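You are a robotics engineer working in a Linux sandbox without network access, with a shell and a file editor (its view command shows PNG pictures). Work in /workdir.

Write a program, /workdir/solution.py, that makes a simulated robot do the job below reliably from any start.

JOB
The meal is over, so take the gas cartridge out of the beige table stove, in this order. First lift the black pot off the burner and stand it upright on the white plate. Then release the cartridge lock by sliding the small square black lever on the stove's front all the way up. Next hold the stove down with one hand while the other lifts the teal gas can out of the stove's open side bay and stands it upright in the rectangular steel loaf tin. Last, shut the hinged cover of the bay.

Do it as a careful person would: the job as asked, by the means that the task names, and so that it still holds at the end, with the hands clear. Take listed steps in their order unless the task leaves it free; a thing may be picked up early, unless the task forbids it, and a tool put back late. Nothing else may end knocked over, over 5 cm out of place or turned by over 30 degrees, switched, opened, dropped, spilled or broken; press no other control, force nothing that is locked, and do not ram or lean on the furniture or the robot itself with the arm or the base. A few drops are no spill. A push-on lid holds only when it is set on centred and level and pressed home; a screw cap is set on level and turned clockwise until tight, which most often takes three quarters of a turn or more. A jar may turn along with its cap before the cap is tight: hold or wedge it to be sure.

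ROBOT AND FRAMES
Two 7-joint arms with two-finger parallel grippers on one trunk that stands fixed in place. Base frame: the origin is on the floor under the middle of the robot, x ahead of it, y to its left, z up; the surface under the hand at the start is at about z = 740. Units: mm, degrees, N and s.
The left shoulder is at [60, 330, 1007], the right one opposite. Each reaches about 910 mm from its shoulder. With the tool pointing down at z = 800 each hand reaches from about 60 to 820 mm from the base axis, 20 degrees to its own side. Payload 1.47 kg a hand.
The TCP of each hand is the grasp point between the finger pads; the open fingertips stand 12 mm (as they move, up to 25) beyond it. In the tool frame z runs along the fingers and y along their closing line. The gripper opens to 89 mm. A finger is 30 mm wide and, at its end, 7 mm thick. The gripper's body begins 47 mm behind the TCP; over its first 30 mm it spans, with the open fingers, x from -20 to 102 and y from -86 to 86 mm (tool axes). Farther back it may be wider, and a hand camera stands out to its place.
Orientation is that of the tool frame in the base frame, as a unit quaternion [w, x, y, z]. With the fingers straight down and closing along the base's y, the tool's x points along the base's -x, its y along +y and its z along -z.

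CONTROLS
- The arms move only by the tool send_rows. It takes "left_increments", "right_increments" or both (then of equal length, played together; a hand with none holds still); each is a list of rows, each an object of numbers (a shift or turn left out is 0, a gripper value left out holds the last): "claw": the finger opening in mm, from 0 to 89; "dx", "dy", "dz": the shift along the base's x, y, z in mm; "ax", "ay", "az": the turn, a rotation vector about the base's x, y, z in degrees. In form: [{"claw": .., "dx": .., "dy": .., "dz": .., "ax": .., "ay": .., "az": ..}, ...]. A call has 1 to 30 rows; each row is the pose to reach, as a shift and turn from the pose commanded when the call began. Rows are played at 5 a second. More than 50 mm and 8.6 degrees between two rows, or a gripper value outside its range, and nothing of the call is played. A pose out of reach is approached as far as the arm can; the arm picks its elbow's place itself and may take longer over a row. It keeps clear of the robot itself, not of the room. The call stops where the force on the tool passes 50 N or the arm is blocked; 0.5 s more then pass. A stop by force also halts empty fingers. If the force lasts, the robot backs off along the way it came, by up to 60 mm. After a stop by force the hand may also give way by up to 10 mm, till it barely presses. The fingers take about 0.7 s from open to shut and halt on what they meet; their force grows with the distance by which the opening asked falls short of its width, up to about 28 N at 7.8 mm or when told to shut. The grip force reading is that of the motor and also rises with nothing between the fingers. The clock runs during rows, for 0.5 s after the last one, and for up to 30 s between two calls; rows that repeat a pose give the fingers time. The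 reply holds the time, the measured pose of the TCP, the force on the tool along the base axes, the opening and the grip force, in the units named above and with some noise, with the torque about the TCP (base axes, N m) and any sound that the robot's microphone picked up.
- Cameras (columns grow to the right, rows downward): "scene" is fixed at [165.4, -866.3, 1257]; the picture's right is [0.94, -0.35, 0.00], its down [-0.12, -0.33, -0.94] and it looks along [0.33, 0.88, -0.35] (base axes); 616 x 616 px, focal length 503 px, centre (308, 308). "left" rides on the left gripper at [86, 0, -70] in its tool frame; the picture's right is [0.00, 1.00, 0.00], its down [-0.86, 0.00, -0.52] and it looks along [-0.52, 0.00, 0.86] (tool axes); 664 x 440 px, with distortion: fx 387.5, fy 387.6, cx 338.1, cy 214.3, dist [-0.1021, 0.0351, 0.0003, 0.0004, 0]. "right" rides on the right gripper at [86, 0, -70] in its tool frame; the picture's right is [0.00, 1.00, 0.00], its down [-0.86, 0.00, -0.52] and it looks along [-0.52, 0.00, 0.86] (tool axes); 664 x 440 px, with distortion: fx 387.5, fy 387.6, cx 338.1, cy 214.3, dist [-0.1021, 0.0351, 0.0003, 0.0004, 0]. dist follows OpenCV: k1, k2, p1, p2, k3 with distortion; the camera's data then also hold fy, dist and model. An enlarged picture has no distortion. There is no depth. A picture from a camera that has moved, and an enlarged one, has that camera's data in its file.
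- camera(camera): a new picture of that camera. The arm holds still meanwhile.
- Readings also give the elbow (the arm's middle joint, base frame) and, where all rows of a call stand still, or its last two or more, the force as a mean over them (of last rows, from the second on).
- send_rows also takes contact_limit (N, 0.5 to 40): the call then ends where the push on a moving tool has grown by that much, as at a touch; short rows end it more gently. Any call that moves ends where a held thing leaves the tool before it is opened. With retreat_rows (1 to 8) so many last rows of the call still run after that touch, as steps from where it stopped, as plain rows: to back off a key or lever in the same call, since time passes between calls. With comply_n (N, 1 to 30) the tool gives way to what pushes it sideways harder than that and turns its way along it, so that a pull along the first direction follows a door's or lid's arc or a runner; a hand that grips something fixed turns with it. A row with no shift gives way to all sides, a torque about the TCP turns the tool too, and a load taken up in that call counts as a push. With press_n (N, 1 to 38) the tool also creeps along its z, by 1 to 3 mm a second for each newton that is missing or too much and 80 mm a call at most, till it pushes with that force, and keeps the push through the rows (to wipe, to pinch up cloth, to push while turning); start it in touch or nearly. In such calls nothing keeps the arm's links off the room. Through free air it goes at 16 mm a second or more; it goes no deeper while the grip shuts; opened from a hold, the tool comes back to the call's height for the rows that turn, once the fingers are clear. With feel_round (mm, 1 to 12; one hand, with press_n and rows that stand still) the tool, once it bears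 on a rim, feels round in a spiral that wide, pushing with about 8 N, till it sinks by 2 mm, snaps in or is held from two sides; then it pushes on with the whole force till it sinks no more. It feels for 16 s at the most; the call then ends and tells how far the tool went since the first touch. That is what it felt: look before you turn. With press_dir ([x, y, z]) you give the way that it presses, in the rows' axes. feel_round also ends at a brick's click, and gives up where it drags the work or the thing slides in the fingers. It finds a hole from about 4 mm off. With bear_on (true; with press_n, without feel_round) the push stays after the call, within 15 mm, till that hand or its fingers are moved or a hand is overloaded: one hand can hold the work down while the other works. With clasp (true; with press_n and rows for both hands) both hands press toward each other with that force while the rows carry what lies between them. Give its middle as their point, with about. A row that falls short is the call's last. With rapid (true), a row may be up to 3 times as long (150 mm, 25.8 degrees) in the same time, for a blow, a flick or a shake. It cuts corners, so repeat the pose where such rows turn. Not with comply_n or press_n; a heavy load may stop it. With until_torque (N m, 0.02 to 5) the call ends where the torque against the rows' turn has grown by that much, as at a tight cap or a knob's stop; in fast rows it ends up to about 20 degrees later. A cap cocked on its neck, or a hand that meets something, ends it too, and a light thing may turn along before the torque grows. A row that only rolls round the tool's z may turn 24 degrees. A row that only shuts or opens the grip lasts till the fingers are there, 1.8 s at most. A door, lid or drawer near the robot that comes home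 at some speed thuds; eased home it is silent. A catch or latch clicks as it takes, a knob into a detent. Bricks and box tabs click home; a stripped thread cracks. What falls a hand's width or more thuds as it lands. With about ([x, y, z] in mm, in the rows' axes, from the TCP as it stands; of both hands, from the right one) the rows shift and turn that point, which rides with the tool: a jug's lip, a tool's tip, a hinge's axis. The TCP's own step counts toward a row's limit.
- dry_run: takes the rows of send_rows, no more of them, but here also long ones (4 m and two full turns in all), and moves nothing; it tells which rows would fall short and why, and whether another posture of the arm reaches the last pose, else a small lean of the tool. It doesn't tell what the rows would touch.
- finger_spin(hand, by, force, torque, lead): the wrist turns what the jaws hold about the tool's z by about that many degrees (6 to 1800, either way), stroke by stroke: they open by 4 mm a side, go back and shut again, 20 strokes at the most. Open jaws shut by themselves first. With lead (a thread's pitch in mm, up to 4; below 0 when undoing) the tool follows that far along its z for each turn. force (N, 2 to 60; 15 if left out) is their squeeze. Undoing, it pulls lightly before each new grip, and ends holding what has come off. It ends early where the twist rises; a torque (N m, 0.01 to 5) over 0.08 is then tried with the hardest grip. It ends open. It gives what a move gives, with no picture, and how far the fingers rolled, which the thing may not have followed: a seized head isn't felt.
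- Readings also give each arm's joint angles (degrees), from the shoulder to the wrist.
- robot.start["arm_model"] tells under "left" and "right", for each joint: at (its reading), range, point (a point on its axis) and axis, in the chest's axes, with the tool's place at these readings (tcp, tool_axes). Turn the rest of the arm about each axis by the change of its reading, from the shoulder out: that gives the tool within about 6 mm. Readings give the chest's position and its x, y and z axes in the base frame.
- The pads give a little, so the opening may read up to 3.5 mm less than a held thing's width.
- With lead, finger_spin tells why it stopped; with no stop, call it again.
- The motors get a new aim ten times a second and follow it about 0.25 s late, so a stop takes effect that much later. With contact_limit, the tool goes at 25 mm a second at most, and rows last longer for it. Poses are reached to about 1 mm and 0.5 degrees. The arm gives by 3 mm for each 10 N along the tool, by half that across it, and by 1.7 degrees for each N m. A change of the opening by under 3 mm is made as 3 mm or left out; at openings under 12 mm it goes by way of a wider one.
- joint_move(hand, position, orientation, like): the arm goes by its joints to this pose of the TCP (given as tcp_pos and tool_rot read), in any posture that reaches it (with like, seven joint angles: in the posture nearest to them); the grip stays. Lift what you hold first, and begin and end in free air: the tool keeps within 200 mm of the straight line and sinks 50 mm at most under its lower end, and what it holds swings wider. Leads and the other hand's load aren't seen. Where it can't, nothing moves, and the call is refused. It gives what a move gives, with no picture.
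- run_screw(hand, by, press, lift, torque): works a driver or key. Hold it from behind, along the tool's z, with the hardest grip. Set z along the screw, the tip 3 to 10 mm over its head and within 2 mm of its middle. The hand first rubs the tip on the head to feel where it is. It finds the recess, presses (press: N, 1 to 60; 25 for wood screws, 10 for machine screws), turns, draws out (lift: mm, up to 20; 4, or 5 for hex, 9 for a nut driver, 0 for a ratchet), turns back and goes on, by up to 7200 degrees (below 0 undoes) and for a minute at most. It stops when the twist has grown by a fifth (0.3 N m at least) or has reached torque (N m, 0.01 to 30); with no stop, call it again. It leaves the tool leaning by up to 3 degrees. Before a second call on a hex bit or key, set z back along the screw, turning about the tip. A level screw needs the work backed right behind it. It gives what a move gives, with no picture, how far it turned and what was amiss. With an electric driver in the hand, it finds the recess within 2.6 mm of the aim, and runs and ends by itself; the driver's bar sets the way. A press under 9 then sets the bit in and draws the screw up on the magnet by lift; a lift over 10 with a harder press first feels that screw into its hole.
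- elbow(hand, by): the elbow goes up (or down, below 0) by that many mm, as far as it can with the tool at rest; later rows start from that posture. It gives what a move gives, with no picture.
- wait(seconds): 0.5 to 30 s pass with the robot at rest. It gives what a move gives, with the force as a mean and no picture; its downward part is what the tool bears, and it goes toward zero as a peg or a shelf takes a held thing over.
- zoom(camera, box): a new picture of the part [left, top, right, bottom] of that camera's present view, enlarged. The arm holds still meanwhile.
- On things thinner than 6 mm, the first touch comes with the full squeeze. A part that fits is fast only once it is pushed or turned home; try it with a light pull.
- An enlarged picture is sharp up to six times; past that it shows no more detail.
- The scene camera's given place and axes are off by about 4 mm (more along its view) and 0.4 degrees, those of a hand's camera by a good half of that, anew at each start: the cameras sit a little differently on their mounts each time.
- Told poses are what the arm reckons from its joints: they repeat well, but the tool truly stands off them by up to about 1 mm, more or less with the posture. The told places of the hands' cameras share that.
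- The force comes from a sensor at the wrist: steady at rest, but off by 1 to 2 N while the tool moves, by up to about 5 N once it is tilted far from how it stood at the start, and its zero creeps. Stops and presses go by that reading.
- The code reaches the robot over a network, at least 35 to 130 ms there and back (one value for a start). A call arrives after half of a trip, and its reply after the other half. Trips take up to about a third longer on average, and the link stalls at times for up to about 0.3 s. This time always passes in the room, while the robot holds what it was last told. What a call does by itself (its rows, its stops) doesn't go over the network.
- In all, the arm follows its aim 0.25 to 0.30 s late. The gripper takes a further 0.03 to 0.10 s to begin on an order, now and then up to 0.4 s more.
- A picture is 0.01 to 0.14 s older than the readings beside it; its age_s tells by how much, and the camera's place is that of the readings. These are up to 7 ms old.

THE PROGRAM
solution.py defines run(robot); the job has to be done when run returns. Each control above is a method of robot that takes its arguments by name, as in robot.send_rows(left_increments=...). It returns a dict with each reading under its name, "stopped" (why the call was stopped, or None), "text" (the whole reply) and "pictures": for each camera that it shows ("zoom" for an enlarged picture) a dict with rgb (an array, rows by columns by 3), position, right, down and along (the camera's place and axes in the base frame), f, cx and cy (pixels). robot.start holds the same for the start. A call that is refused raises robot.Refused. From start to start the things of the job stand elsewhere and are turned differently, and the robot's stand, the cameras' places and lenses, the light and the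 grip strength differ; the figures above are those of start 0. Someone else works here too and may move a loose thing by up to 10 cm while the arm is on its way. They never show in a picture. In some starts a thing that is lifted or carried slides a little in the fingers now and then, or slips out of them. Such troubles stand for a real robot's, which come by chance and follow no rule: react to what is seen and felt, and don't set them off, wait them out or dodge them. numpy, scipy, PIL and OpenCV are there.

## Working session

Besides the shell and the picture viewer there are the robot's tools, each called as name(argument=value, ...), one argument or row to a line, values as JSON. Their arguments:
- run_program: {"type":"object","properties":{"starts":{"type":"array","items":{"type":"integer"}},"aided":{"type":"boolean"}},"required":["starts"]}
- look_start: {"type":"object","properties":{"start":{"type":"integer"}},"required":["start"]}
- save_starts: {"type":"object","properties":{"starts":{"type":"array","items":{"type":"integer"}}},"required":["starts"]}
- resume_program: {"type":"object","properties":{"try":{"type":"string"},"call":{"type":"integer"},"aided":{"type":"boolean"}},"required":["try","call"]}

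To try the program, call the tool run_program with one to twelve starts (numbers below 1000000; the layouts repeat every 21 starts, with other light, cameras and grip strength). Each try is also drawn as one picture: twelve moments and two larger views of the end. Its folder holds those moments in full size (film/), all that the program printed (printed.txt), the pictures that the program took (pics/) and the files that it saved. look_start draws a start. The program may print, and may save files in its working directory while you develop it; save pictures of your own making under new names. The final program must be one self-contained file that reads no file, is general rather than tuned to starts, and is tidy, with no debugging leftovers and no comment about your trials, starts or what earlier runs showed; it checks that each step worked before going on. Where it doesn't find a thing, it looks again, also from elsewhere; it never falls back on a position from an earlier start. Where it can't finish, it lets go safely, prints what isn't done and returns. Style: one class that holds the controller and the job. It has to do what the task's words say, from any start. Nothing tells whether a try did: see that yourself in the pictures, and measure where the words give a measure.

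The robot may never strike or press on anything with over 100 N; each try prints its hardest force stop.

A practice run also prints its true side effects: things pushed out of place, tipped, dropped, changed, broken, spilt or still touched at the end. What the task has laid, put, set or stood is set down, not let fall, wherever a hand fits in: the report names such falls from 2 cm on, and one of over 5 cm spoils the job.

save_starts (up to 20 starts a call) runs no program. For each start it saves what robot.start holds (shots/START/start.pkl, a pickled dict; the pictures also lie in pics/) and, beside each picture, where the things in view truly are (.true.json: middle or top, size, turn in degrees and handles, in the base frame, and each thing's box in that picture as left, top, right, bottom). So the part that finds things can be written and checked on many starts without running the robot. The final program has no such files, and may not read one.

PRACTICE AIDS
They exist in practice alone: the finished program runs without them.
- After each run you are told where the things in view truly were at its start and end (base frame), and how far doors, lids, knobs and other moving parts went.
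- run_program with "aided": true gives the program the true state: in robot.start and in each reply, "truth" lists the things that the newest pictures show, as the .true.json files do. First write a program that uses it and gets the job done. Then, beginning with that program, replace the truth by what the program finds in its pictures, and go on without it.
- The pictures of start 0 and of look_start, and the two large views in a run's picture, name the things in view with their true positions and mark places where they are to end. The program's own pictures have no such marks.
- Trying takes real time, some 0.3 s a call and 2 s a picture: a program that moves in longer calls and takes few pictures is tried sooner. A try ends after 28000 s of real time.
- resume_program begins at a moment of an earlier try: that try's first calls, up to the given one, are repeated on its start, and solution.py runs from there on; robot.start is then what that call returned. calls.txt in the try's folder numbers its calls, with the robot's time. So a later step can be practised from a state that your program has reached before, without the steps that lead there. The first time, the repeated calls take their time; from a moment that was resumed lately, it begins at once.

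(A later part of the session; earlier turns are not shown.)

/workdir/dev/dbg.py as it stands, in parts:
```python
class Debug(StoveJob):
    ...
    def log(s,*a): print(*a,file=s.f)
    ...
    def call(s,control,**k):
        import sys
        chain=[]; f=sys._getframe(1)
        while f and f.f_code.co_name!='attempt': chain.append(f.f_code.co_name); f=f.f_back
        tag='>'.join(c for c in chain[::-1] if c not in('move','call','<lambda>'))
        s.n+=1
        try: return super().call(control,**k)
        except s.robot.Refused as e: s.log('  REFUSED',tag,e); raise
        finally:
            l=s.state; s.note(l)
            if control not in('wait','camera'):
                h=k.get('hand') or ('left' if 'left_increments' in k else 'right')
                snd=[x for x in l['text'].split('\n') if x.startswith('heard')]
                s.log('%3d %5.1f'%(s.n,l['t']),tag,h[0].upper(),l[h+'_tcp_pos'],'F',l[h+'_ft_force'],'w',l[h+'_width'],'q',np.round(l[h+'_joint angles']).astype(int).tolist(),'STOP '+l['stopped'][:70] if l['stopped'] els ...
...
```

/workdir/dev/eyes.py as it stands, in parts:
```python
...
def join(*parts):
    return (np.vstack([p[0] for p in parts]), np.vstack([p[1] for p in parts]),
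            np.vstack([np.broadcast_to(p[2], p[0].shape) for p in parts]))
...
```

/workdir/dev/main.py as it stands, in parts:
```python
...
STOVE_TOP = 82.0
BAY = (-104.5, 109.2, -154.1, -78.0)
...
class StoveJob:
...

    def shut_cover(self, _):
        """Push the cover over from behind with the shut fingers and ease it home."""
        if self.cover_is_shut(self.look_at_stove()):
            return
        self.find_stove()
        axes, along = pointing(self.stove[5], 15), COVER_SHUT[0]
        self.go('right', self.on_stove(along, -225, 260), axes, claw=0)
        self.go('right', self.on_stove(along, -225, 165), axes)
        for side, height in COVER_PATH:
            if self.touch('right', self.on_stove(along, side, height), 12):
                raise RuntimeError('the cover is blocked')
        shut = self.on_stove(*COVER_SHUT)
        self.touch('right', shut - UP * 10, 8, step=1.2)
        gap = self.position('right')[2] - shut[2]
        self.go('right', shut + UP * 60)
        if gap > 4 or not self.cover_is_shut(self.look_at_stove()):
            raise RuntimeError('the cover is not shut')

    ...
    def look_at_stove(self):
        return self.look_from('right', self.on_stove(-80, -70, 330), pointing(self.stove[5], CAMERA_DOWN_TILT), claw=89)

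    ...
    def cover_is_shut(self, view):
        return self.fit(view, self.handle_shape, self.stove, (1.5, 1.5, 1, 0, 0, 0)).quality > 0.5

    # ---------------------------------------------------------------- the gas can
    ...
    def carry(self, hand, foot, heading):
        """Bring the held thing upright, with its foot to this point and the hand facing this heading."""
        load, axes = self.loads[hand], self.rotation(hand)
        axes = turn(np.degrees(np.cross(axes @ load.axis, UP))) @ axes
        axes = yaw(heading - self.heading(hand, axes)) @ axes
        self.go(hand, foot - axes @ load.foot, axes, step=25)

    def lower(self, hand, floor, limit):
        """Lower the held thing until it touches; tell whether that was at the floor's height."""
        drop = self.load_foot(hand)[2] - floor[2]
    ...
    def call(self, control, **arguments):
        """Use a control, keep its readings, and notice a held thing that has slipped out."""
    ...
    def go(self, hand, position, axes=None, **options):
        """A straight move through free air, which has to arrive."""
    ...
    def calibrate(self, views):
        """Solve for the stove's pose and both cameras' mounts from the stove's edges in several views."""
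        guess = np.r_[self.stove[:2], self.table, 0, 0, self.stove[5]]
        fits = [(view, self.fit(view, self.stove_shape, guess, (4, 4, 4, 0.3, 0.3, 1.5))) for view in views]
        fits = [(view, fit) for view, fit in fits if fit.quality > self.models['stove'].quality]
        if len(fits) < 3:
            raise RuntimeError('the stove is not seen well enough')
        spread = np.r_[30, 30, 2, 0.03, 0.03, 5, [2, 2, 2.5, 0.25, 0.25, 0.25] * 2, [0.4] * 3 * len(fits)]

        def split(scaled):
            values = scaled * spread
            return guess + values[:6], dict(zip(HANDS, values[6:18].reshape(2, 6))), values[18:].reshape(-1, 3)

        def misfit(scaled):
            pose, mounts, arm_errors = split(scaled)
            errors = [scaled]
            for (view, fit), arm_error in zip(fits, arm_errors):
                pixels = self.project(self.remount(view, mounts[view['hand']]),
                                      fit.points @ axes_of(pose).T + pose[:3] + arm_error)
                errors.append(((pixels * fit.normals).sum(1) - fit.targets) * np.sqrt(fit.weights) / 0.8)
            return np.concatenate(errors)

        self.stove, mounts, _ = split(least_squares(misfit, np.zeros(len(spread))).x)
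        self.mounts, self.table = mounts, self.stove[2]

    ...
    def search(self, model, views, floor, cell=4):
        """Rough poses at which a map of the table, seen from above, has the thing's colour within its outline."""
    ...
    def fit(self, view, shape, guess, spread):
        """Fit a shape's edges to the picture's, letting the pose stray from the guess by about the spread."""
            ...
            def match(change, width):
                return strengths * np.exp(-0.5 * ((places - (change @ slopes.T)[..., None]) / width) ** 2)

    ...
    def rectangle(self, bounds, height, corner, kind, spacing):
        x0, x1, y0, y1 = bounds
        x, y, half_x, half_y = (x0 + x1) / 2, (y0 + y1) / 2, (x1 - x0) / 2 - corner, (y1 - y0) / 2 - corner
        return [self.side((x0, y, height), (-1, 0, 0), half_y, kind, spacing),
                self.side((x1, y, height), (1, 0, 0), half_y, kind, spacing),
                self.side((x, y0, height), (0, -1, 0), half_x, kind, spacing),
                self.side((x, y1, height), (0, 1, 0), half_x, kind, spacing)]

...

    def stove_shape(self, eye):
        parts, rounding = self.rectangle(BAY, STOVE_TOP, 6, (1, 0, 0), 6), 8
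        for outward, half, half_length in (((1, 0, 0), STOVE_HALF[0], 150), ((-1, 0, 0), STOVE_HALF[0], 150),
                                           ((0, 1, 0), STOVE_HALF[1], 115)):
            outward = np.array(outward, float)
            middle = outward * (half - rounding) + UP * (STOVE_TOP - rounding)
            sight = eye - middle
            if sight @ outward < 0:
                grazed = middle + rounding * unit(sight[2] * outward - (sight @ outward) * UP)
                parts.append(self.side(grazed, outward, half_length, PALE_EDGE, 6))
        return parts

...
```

```bash
cd /workdir; sed -E 's/ +/ /g; s/, /,/g' runs/009_start1/log.txt | cut -c1-175; tail -4 runs/009_start9/log.txt
```

```text
== survey 0
 1 3.7 wrapped>survey>travel R [399.7,-300.3,1120.3] F [-0.1,-0.4,0.0] w 88.8 q [5,-51,1,144,-2,57,7] 
 2 8.1 wrapped>survey>look_from>travel L [400.1,150.3,1120.5] F [-0.1,0.1,-0.2] w 88.8 q [26,-39,8,136,-14,57,38] 
 5 11.1 wrapped>survey>look_from>travel R [399.8,-149.4,1120.3] F [0.0,-0.5,-0.1] w 88.8 q [27,-39,8,136,-14,58,39] 
 fit v1 stove [401.4 100.3 735. 0. 0. -0.2] moved 5.2 q 0.80 ERR [ 1.4 0.3 -5. ] tilt 0 dyaw -0.2
 fit v2 stove [400. 100.1 741.3 0. 0. -0.1] moved 1.3 q 0.72 ERR [0. 0.1 1.3] tilt 0 dyaw -0.1
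 8 15.3 wrapped>survey>look_from>travel L [719.2,199.3,1120.0] F [0.0,0.0,-0.4] w 88.8 q [16,13,-4,90,-10,42,18] 
 11 19.1 wrapped>survey>looks_from>look_from>travel R [318.4,97.0,1033.5] F [-0.7,-0.7,-0.7] w 88.8 q [76,10,0,100,-38,85,115] 
 14 22.7 wrapped>survey>looks_from>look_from>travel R [347.0,44.8,1112.5] F [0.2,-0.4,0.0] w 88.8 q [52,-21,6,124,-18,51,42] 
 17 26.7 wrapped>survey>looks_from>look_from>travel R [366.7,6.6,1030.2] F [1.4,0.3,0.1] w 88.8 q [50,-24,-8,142,28,34,-52] 
 18 27.7 wrapped>survey>looks_from>look_from>travel>go R [366.3,7.7,1018.2] F [1.7,0.2,0.3] w 88.8 q [51,-24,-7,144,29,31,-53] 
 21 29.9 wrapped>survey>look_from>travel>go R [367.3,7.4,1030.1] F [1.4,0.3,0.0] w 88.8 q [50,-24,-7,142,28,33,-52] 
 22 32.2 wrapped>survey>look_from>travel R [720.1,-170.0,1120.2] F [0.1,-0.8,-0.3] w 88.8 q [18,15,-3,88,-12,43,22] 
 fit v1 stove [401.3 100.3 734.7 -0.1 0. -0.2] moved 5.3 q 0.81 ERR [ 1.4 0.3 -5.3] tilt 0 dyaw -0.2
 fit v2 stove [400. 100.1 741.5 0. 0. -0.1] moved 2.1 q 0.73 ERR [0. 0.1 1.5] tilt 0 dyaw -0.1
 fit v4 stove [399.5 100.2 741.9 0. -0. -0. ] moved 2.7 q 0.65 ERR [-0.5 0.2 1.9] tilt 0 dyaw -0.0
 fit v5 stove [399.6 100.2 741.9 0. 0.1 -0.1] moved 2.6 q 0.74 ERR [-0.3 0.2 1.9] tilt 0 dyaw -0.1
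 fit v6 stove [399.4 99. 741.8 0.1 0. -0.1] moved 3.0 q 0.76 ERR [-0.6 -1.1 1.8] tilt 0 dyaw -0.1
 CAL [400.1 99.5 738.7 -0. 0. -0.1] {'left': [1.2,1.1,-3.9,-0.0,-0.1,-0.1],'right': [0.1,-0.2,3.1,0.0,0.1,-0.0]} ('ERR',array([ 0.1,-0.5]))
 fit v2 plate [762.4 132.2 738.6 0. 0. 0. ] moved 4.2 q 0.59 ERR [-1.6 -1.8 -1.4] tilt 0
 fit v3 plate [764.3 134.2 738.8 0. 0. 0. ] moved 1.8 q 0.86 ERR [ 0.3 0.2 -1.2] tilt 0
 fit v7 plate [764.7 133.1 738.8 0. 0. 0. ] moved 3.0 q 0.85 ERR [ 0.7 -0.9 -1.2] tilt 0
 fit v3 tin [ 762.8 -154.8 738.6 0. 0. 100.6] moved 1.7 q 0.53 ERR [-1.2 0.2 -1.4] tilt 0 dyaw -0.4
 fit v7 tin [ 764. -155.3 738.4 0. 0. 101. ] moved 0.7 q 0.49 ERR [ 0. -0.3 -1.6] tilt 0 dyaw 0.0
== move_pot 0
 25 37.4 wrapped>move_pot>find_pot>look_from>travel L [367.2,156.0,1040.8] F [0.0,0.0,-0.2] w 88.8 q [27,-48,5,155,-5,44,16] 
 fit v8 pot [400.1 144.3 846.8 -0.1 0. 0. ] moved 0.2 q 0.91 ERR [ 0.1 -0.6 -1.2] tilt 0
 28 40.6 wrapped>move_pot>grip_pot>go L [421.9,212.4,965.4] F [-0.1,0.1,-0.1] w 45.2 q [23,-37,-6,162,-8,26,5] 
 29 43.4 wrapped>move_pot>grip_pot>touch L [422.8,213.5,911.1] F [0.0,0.1,0.1] w 45.2 q [22,-29,-6,166,-8,12,5] 
 30 45.1 wrapped>move_pot>grip_pot>grasp L [422.9,213.3,911.5] F [1.0,2.8,0.2] w 9.6 q [23,-29,-7,166,-8,13,5] 
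 31 47.6 wrapped>move_pot>find_plate>look_at_plate>look_from>travel R [645.1,-5.5,1033.2] F [0.7,-0.1,-0.4] w 88.8 q [16,26,-6,98,-90,-35,72] 
 fit v9 plate [763.6 133.7 738.8 0. 0. 0. ] moved 2.3 q 0.88 ERR [-0.4 -0.3 -1.2] tilt 0
 34 50.8 wrapped>move_pot>lift_pot>go L [422.1,213.2,946.3] F [0.4,0.3,-8.6] w 10.8 q [30,-35,-16,163,-2,22,-1] 
 35 55.0 wrapped>move_pot>place_pot>carry_pot>carry>go L [755.7,205.7,947.1] F [0.0,-0.1,-8.8] w 10.8 q [31,31,-24,94,19,28,7] 
 fit v10 pot [763.5 132.2 882.9 -0.8 -0.1 0. ] moved 1.5 q 0.56 ERR [ 0.4 -0.2 -1.1] tilt 1
 fit v10 plate [763.3 133.5 738.8 0. 0. 0. ] moved 0.4 q 0.85 ERR [-0.7 -0.5 -1.2] tilt 0
 38 58.7 wrapped>move_pot>place_pot>carry>go L [755.0,205.2,847.4] F [0.1,0.0,-8.8] w 10.8 q [28,39,-19,97,23,16,4] 
 fit v11 pot [764.9 134.8 780. 0.9 -1. 0. ] moved 3.6 q 0.53 ERR [ 2.2 1.2 -4. ] tilt 0
 fit v11 plate [763.3 133.6 738.8 0. 0. 0. ] moved 0.1 q 0.89 ERR [-0.7 -0.4 -1.2] tilt 0
 41 61.7 wrapped>move_pot>place_pot>carry>go L [755.5,206.3,835.7] F [0.1,-0.1,-8.6] w 10.8 q [26,40,-17,96,24,16,2] 
 42 64.0 wrapped>move_pot>place_pot>lower>touch L [755.2,206.6,809.0] F [0.5,-0.1,-5.9] w 10.4 q [24,43,-14,96,26,13,1] STOP stopped in row 2 (left hand): the force on the too
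 43 65.4 wrapped>move_pot>place_pot>release L [755.7,205.6,809.8] F [0.0,-0.1,-0.2] w 35.2 q [24,43,-15,96,25,14,1] 
 44 66.9 wrapped>move_pot>place_pot>go L [745.3,205.6,918.6] F [0.1,0.2,-0.5] w 35.2 q [30,31,-22,97,19,25,6] 
 fit v12 pot [762.2 132.4 746.3 -1.2 0.6 0. ] moved 3.5 q 0.69 ERR [ 0.6 0.3 -1.7] tilt 3
 fit v12 plate [762.2 134. 738.8 0. 0. 0. ] moved 1.2 q 0.84 ERR [-0.8 -1. -1.2] tilt 0
 47 69.8 wrapped>move_pot>park>travel>go L [745.0,206.5,1029.2] F [0.2,0.0,-0.3] w 35.2 q [31,24,-25,89,13,40,11] 
 48 72.2 wrapped>move_pot>park>travel L [400.2,300.6,1119.2] F [0.2,-0.1,-0.1] w 35.2 q [5,-51,2,144,-2,56,7] 
== release_lock 0
 49 74.8 wrapped>release_lock>find_tin>look_from>travel R [692.6,-172.3,1028.3] F [-0.1,-0.5,-0.3] w 88.8 q [13,10,1,114,-1,14,0] 
 50 75.9 wrapped>release_lock>find_tin>look_from>travel>go R [693.0,-172.2,974.3] F [0.0,-0.5,-0.1] w 88.8 q [13,14,1,117,0,6,0] 
 fit v13 tin [ 764.2 -155. 738. 0. 0. 100.7] moved 1.3 q 0.46 ERR [ 0.2 0. -2. ] tilt 0 dyaw -0.3
 53 78.4 wrapped>release_lock>find_stove>look_at_stove>look_from>travel>go R [693.1,-172.4,1028.6] F [0.1,-0.5,-0.7] w 88.8 q [13,10,1,113,0,15,0] 
 54 80.8 wrapped>release_lock>find_stove>look_at_stove>look_from>travel R [319.4,29.9,1068.9] F [-0.3,-0.4,-0.3] w 88.8 q [59,-18,7,126,-30,62,78] 
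 fit v14 stove [400.1 99.3 738.8 -0. 0. -0.1] moved 0.3 q 0.81 ERR [ 0.1 -0.7 -1.2] tilt 0 dyaw -0.1
 57 84.1 wrapped>release_lock>go R [194.9,52.2,923.7] F [-0.5,-0.6,-0.1] w 44.0 q [62,-12,22,140,-35,52,106] 
 58 85.5 wrapped>release_lock>go R [228.0,52.6,813.5] F [-0.5,-0.5,-0.2] w 44.0 q [57,6,20,142,-57,39,124] 
 59 87.4 wrapped>release_lock>touch R [239.8,52.2,786.9] F [-0.4,-0.5,0.0] w 44.0 q [56,11,18,141,-64,37,128] 
 60 89.5 wrapped>release_lock R [239.7,52.2,787.1] F [-0.7,0.2,0.3] w 24.8 q [56,11,18,141,-64,37,129] 
 61 91.0 wrapped>release_lock>touch R [239.7,52.2,807.4] F [-1.0,0.6,-2.0] w 24.8 q [56,7,19,142,-58,38,124] 
 62 92.5 wrapped>release_lock>touch R [239.8,52.3,812.0] F [-1.6,-1.8,-0.1] w 24.8 q [55,6,19,142,-58,38,122] STOP stopped in row 4 (right hand): the force on the tool changed
 63 93.8 wrapped>release_lock R [239.8,52.3,812.0] F [-0.7,-0.6,-0.3] w 44.0 q [55,6,19,142,-58,38,122] 
 64 95.2 wrapped>release_lock>go R [194.5,52.2,923.6] F [-0.8,-0.8,-0.3] w 44.0 q [60,-12,24,141,-34,52,105] 
 65 96.7 wrapped>release_lock>find_stove>look_at_stove>look_from>travel>go R [195.3,52.0,1028.9] F [-0.5,-0.5,-0.1] w 44.0 q [61,-20,23,130,-25,66,93] 
 66 97.9 wrapped>release_lock>find_stove>look_at_stove>look_from>travel R [320.6,29.5,1068.6] F [-0.5,-0.6,-0.4] w 44.0 q [58,-18,7,126,-29,62,77] 
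 67 99.3 wrapped>release_lock>find_stove>look_at_stove>look_from>travel>go R [318.8,30.0,1069.4] F [-0.6,-0.6,-0.1] w 88.8 q [58,-18,8,126,-30,62,78] 
 fit v15 stove [400.2 99.1 738.7 -0. 0. -0. ] moved 0.2 q 0.82 ERR [ 0.2 -0.9 -1.3] tilt 0 dyaw -0.0
 fit v15 claw [400.8 99. 738.7 -0. 0. -0. ] moved 0.6 q 0.16 
== move_can 0
 70 102.2 wrapped>move_can>hold_stove>travel L [295.5,221.0,1028.8] F [-0.2,-0.2,-0.2] w 35.2 q [25,-44,0,143,0,81,-5] 
 71 103.2 wrapped>move_can>hold_stove>travel>go L [295.5,221.8,992.7] F [0.1,0.0,0.2] w 0.0 q [24,-44,0,149,0,75,-6] 
 72 104.7 wrapped>move_can>hold_stove>go L [295.1,221.1,857.7] F [0.3,-0.1,-0.1] w 0.0 q [24,-34,0,167,1,48,-6] 
 73 106.3 wrapped>move_can>hold_stove>touch L [295.5,220.9,844.5] F [0.1,0.3,1.0] w 0.0 q [24,-32,0,168,1,44,-6] STOP stopped in row 1 (left hand): the force on the tool chang
 74 108.1 wrapped>move_can>hold_stove L [295.6,220.8,844.5] F [-8.0,4.1,18.5] w 0.0 q [24,-32,1,168,1,44,-6] 
 75 109.8 wrapped>move_can>find_can>look_from>travel R [310.0,12.8,1029.3] F [-1.3,-0.9,-0.9] w 88.8 q [77,-10,1,128,-51,77,116] 
 76 110.8 wrapped>move_can>find_can>look_from>travel>go R [310.6,12.6,975.5] F [-1.3,-1.0,-0.8] w 84.8 q [76,-7,2,133,-54,71,122] 
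 fit v16 can [402.2 -17.2 912.1 0.4 0.1 0. ] moved 0.4 q 0.75 ERR [ 0.2 -0.7 -1.2] tilt 0
 79 113.2 wrapped>move_can>pick_can>go R [355.2,-0.8,937.0] F [-1.0,-0.8,-1.1] w 84.8 q [71,-3,-2,136,-60,63,124] 
 fit v17 can [402.1 -17. 912.1 0.1 0. 0. ] moved 0.3 q 0.76 ERR [ 0.1 -0.8 -1.2] tilt 0
 82 117.4 wrapped>move_can>pick_can>touch R [394.5,-15.1,901.8] F [-1.0,-0.9,-0.9] w 84.8 q [67,2,-5,136,-66,55,127] 
 fit v18 can [402.2 -17.2 911.8 -0. -0. 0. ] moved 0.4 q 0.66 ERR [ 0.2 -1.2 -1.5] tilt 0
 85 119.6 wrapped>move_can>pick_can>touch R [394.7,-14.1,902.0] F [-0.9,-0.9,-0.7] w 84.8 q [67,2,-5,136,-66,55,127] 
 86 121.2 wrapped>move_can>pick_can>grasp R [395.1,-14.6,902.1] F [0.0,-1.6,2.0] w 60.8 q [67,2,-5,136,-66,55,127] 
 87 123.1 wrapped>move_can>pick_can>touch R [394.7,-14.2,931.5] F [-0.7,-1.1,-4.0] w 60.8 q [67,-2,-5,135,-64,58,122] 
 88 125.4 wrapped>move_can>pick_can>go R [394.9,-14.3,1080.8] F [-1.0,-1.3,-3.9] w 60.8 q [70,-13,-5,124,-54,72,103] 
 fit v19 can [ 401.7 -17.3 1090. 0. -0. 0. ] moved 0.6 q 0.71 ERR [-0.2 -1.3 -2.3] tilt 0
 91 127.5 wrapped>move_can>place_can>check_tin>carry>go R [394.8,-14.2,1080.6] F [-1.1,-0.9,-3.8] w 60.8 q [70,-13,-5,124,-54,72,103] 
 92 130.2 wrapped>move_can>place_can>check_tin>carry>go R [538.4,-209.6,1080.1] F [-0.3,-0.3,-3.9] w 60.8 q [65,-37,-49,141,-68,25,50] 
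 fit v20 can [ 545.9 -208.9 1089.4 0.1 -0.1 0. ] moved 0.4 q 0.70 ERR [ 0.1 -0.8 -1.9] tilt 0
 fit v20 tin [ 763.3 -156.3 737.8 0. 0. 99.8] moved 1.6 q 0.63 ERR [-0.7 -1.3 -2.2] tilt 0 dyaw -1.2
 fit v20 tin [ 762.7 -156.5 738.5 0. 0. 99.9] moved 1.4 q 0.63 ERR [-1.3 -1.5 -1.5] tilt 0 dyaw -1.1
 95 134.3 wrapped>move_can>place_can>carry>go R [756.8,-156.1,1079.4] F [-0.1,-0.6,-3.5] w 60.8 q [144,-32,-120,95,-58,24,38] 
 96 135.8 wrapped>move_can>place_can>carry>go R [756.6,-155.8,982.7] F [-0.1,-0.7,-3.1] w 60.8 q [152,-35,-134,98,-75,14,54] 
 fit v21 can [ 763.8 -154.9 991.8 -0.3 0.2 0. ] moved 0.2 q 0.70 ERR [ 0.6 -0.3 -2.5] tilt 0
 99 138.0 wrapped>move_can>place_can>carry>go R [757.2,-156.3,962.6] F [0.2,-0.8,-3.3] w 60.8 q [154,-36,-138,98,-81,13,61] 
100 141.8 wrapped>move_can>place_can>lower>touch R [758.0,-156.3,893.9] F [0.5,-0.7,-1.8] w 60.8 q [155,-45,-137,95,-103,14,78] STOP stopped in row 3 (right hand): the force o
101 143.5 wrapped>move_can>place_can>release R [757.6,-156.3,893.8] F [-0.1,-1.0,-0.4] w 84.4 q [155,-45,-137,95,-103,14,78] 
102 145.0 wrapped>move_can>place_can>go R [670.9,-177.7,967.0] F [0.0,-1.0,-0.6] w 84.4 q [142,-21,-132,116,-94,6,78] 
 fit v22 can [ 765.1 -155.2 903.6 0.1 0.2 0. ] moved 0.2 q 0.81 ERR [-0.1 -0. -1.7] tilt 0
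105 147.4 wrapped>move_can>can_in_tin>look_from>travel>go R [630.9,-187.6,1003.2] F [-0.1,-0.8,-0.2] w 84.4 q [125,-6,-118,128,-63,-2,54] 
 fit v23 tin [ 764.8 -155.3 737.9 0. 0. 100.3] moved 0.7 q 0.66 ERR [ 0.8 -0.3 -2.1] tilt 0 dyaw -0.7
108 150.6 wrapped>move_can>park>travel>go L [294.6,220.8,1021.7] F [0.1,-0.2,-0.1] w 0.0 q [24,-45,1,145,1,80,-6] 
109 151.5 wrapped>move_can>park>travel>go L [296.9,221.2,1028.6] F [0.2,-0.3,0.1] w 0.0 q [24,-44,1,143,1,81,-6] 
110 152.8 wrapped>move_can>park>travel L [400.8,300.1,1119.2] F [0.3,-0.1,-0.3] w 0.0 q [5,-51,2,144,-2,56,7] 
== shut_cover 0
111 154.0 wrapped>shut_cover>look_at_stove>look_from>travel>go R [631.4,-187.4,1028.4] F [0.2,-0.6,-0.5] w 84.4 q [98,-8,-89,129,-54,3,44] 
112 156.7 wrapped>shut_cover>look_at_stove>look_from>travel R [319.6,29.3,1068.7] F [-0.5,-0.6,0.4] w 84.4 q [59,-18,7,126,-29,62,77] 
 fit v24 handle [400.2 96.3 738.7 -0. 0. -0. ] moved 2.8 q 0.39 
 fit v25 stove [400.3 98.8 739.1 -0. 0. -0. ] moved 0.4 q 0.82 ERR [ 0.3 -1.2 -0.9] tilt 0 dyaw -0.0
117 161.2 wrapped>shut_cover>go R [349.8,-126.4,998.9] F [-0.4,-0.7,0.4] w 0.0 q [55,-34,-13,145,-21,59,54] 
118 162.7 wrapped>shut_cover>go R [350.9,-126.2,904.2] F [0.1,-0.4,0.6] w 0.0 q [52,-26,-14,155,-24,41,57] 
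119 165.4 wrapped>shut_cover>touch R [349.3,-75.5,903.8] F [-0.3,-0.9,0.0] w 0.0 q [55,-18,-9,149,-21,40,61] 
120 167.4 wrapped>shut_cover>touch R [350.3,-40.6,899.5] F [-0.4,-0.5,0.2] w 0.0 q [56,-12,-7,144,-20,40,64] 
121 169.1 wrapped>shut_cover>touch R [351.0,-19.8,884.3] F [-0.5,-0.4,0.3] w 0.0 q [57,-7,-6,142,-20,37,66] 
122 170.8 wrapped>shut_cover>touch R [350.1,-5.9,864.3] F [-0.3,-0.7,0.3] w 0.0 q [57,-2,-5,141,-22,34,69] heard: thud
123 174.3 wrapped>shut_cover>touch R [350.0,-6.0,852.2] F [-0.3,-0.6,0.8] w 0.0 q [56,-1,-5,142,-22,32,70] STOP stopped in row 15 (right hand): the force on the tool changed b
124 175.4 wrapped>shut_cover>go R [349.5,-6.4,910.7] F [-0.3,-0.3,0.1] w 0.0 q [57,-8,-4,138,-18,42,66] 
125 176.9 wrapped>shut_cover>look_at_stove>look_from>travel>go R [349.7,-6.3,1028.7] F [-0.2,-0.3,0.4] w 0.0 q [56,-15,-2,125,-14,62,60] 
126 178.1 wrapped>shut_cover>look_at_stove>look_from>travel R [320.5,29.0,1068.9] F [-0.2,-0.9,0.0] w 0.0 q [57,-18,9,126,-29,62,77] 
127 179.5 wrapped>shut_cover>look_at_stove>look_from>travel>go R [319.9,28.1,1069.2] F [-0.3,-0.5,0.1] w 88.4 q [57,-18,9,126,-29,62,77] 
 fit v26 handle [399.8 97.7 739.1 -0. 0. -0. ] moved 1.3 q 0.85 
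130 183.1 _run_module_as_main>_run_code><module>>run>run>withdraw>park>travel R [399.7,-300.6,1118.9] F [-0.3,-0.6,0.1] w 88.4 q [5,-51,1,144,-2,56,6] 
111 154.3 wrapped>shut_cover>look_at_stove>look_from>travel>go R [585.0, -300.8, 1028.9] F [-0.1, -0.1, 0.2] w 84.2 q [95, 19, -112, 125, -107, -29, 110] 
112 157.5 wrapped>shut_cover>look_at_stove>look_from>travel R [369.6, -19.6, 1067.9] F [-0.7, 0.0, 0.0] w 84.2 q [47, -23, 8, 131, -27, 56, 67] 
      fit v24 handle [449.6  47.8 737.8  -0.    0.    0. ] moved 2.5 q 0.53 
115 160.9 _run_module_as_main>_run_code><module>>run>run>withdraw>park>travel R [399.9, -300.4, 1117.5] F [-0.6, 0.1, -0.2] w 84.2 q [5, -51, 2, 144, -2, 56, 6] 
```

```bash
cd /workdir; python3 - <<'EOF'
s=open('dev/main.py').read()
s=s.replace('''        return self.fit(view, self.handle_shape, self.stove, (1.5, 1.5, 1, 0, 0, 0)).quality > 0.5
''','''        """Whether the cover's handle is seen where it lies when shut, and the bay's opening is not."""
        handle, bay = (self.fit(view, shape, self.stove, (1.5, 1.5, 1, 0, 0, 0)).quality
                       for shape in (self.handle_shape, self.bay_shape))
        return handle > 0.5 and bay < 0.45
''')
s=s.replace('''    def stove_shape(self, eye):
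        parts, rounding = self.rectangle(BAY, STOVE_TOP, 6, (1, 0, 0), 6), 8
''','''    def bay_shape(self, _):
        return self.rectangle(BAY, STOVE_TOP, 6, (1, 0, 0), 6)

    def stove_shape(self, eye):
        parts, rounding = self.bay_shape(eye), 8
''')
s=s.replace('''    def shut_cover(self, _):
        """Push the cover over from behind with the shut fingers and ease it home."""
        if self.cover_is_shut(self.look_at_stove()):
            return
''','''    def shut_cover(self, number):
        """Push the cover over from behind with the shut fingers and press it home."""
        if number and self.cover_is_shut(self.look_at_stove()):
            return
''')
s=s.replace('''        self.go(hand, foot - axes @ load.foot, axes, step=25)
''','''        self.go(hand, foot - axes @ load.foot, axes, step=25)
        if abs(self.state[f'{hand}_joint angles'][2]) > 30 and foot[2] > self.table + 100:
            self.call('elbow', hand=hand, by=200)
''')
s=s.replace("spread = np.r_[30, 30, 2, 0.03","spread = np.r_[30, 30, 1.5, 0.03")
open('dev/main.py','w').write(s)
s=open('dev/dbg.py').read()
s=s.replace("f.f_code.co_name!='attempt'","f.f_code.co_name not in('wrapped','run')").replace("not in('move','call','<lambda>')","not in('move','call','<lambda>','look_from')").replace("tag='>'.join(","tag=control[0]+':'+'>'.join(")
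open('dev/dbg.py','w').write(s)
EOF
cat > dev/sum.py <<'EOF'
import sys,re,glob,numpy as np
for d in sorted(sum([glob.glob(a) for a in sys.argv[1:]],[]),key=lambda d:int(d.split('start')[1])):
    L=open(d+'/log.txt').read().split('\n'); Q={}; E={}; J=[]; notes=[]
    for l in L:
        m=re.match(r'\s+fit v\S+ (\w+) \[.*\] moved ([\d.]+) q ([\d.]+)(?: ERR \[(.*?)\])?',l)
        if m:
            Q.setdefault(m[1],[]).append(float(m[3]))
            if m[4]: E.setdefault(m[1],[]).append(np.hypot(*np.array(m[4].split(),float)[:2]))
        m=re.search(r' q \[(.*?)\]',l)
        if m: J.append([int(x) for x in m[1].split(',')])
        if 'FAILED' in l or 'REFUSED' in l: notes.append(l.strip()[:150])
        if 'heard' in l and 'shut_cover' not in l: notes.append('SOUND '+l[:70])
    J=np.array(J)
    print(d.split('/')[-1],' '.join('%s %.2f'%(k[:5],min(v))+('(%.1f)'%max(E[k]) if k in E else '') for k,v in Q.items()),'q1',abs(J[:,0]).max(),'q3',abs(J[:,2]).max(),'el',sum(' e:' in l for l in L))
    for n in notes: print('     ',n)
EOF
cat dev/main.py dev/dbg.py > solution.py; python3 -c "import solution"
```

```text
(no output)
```

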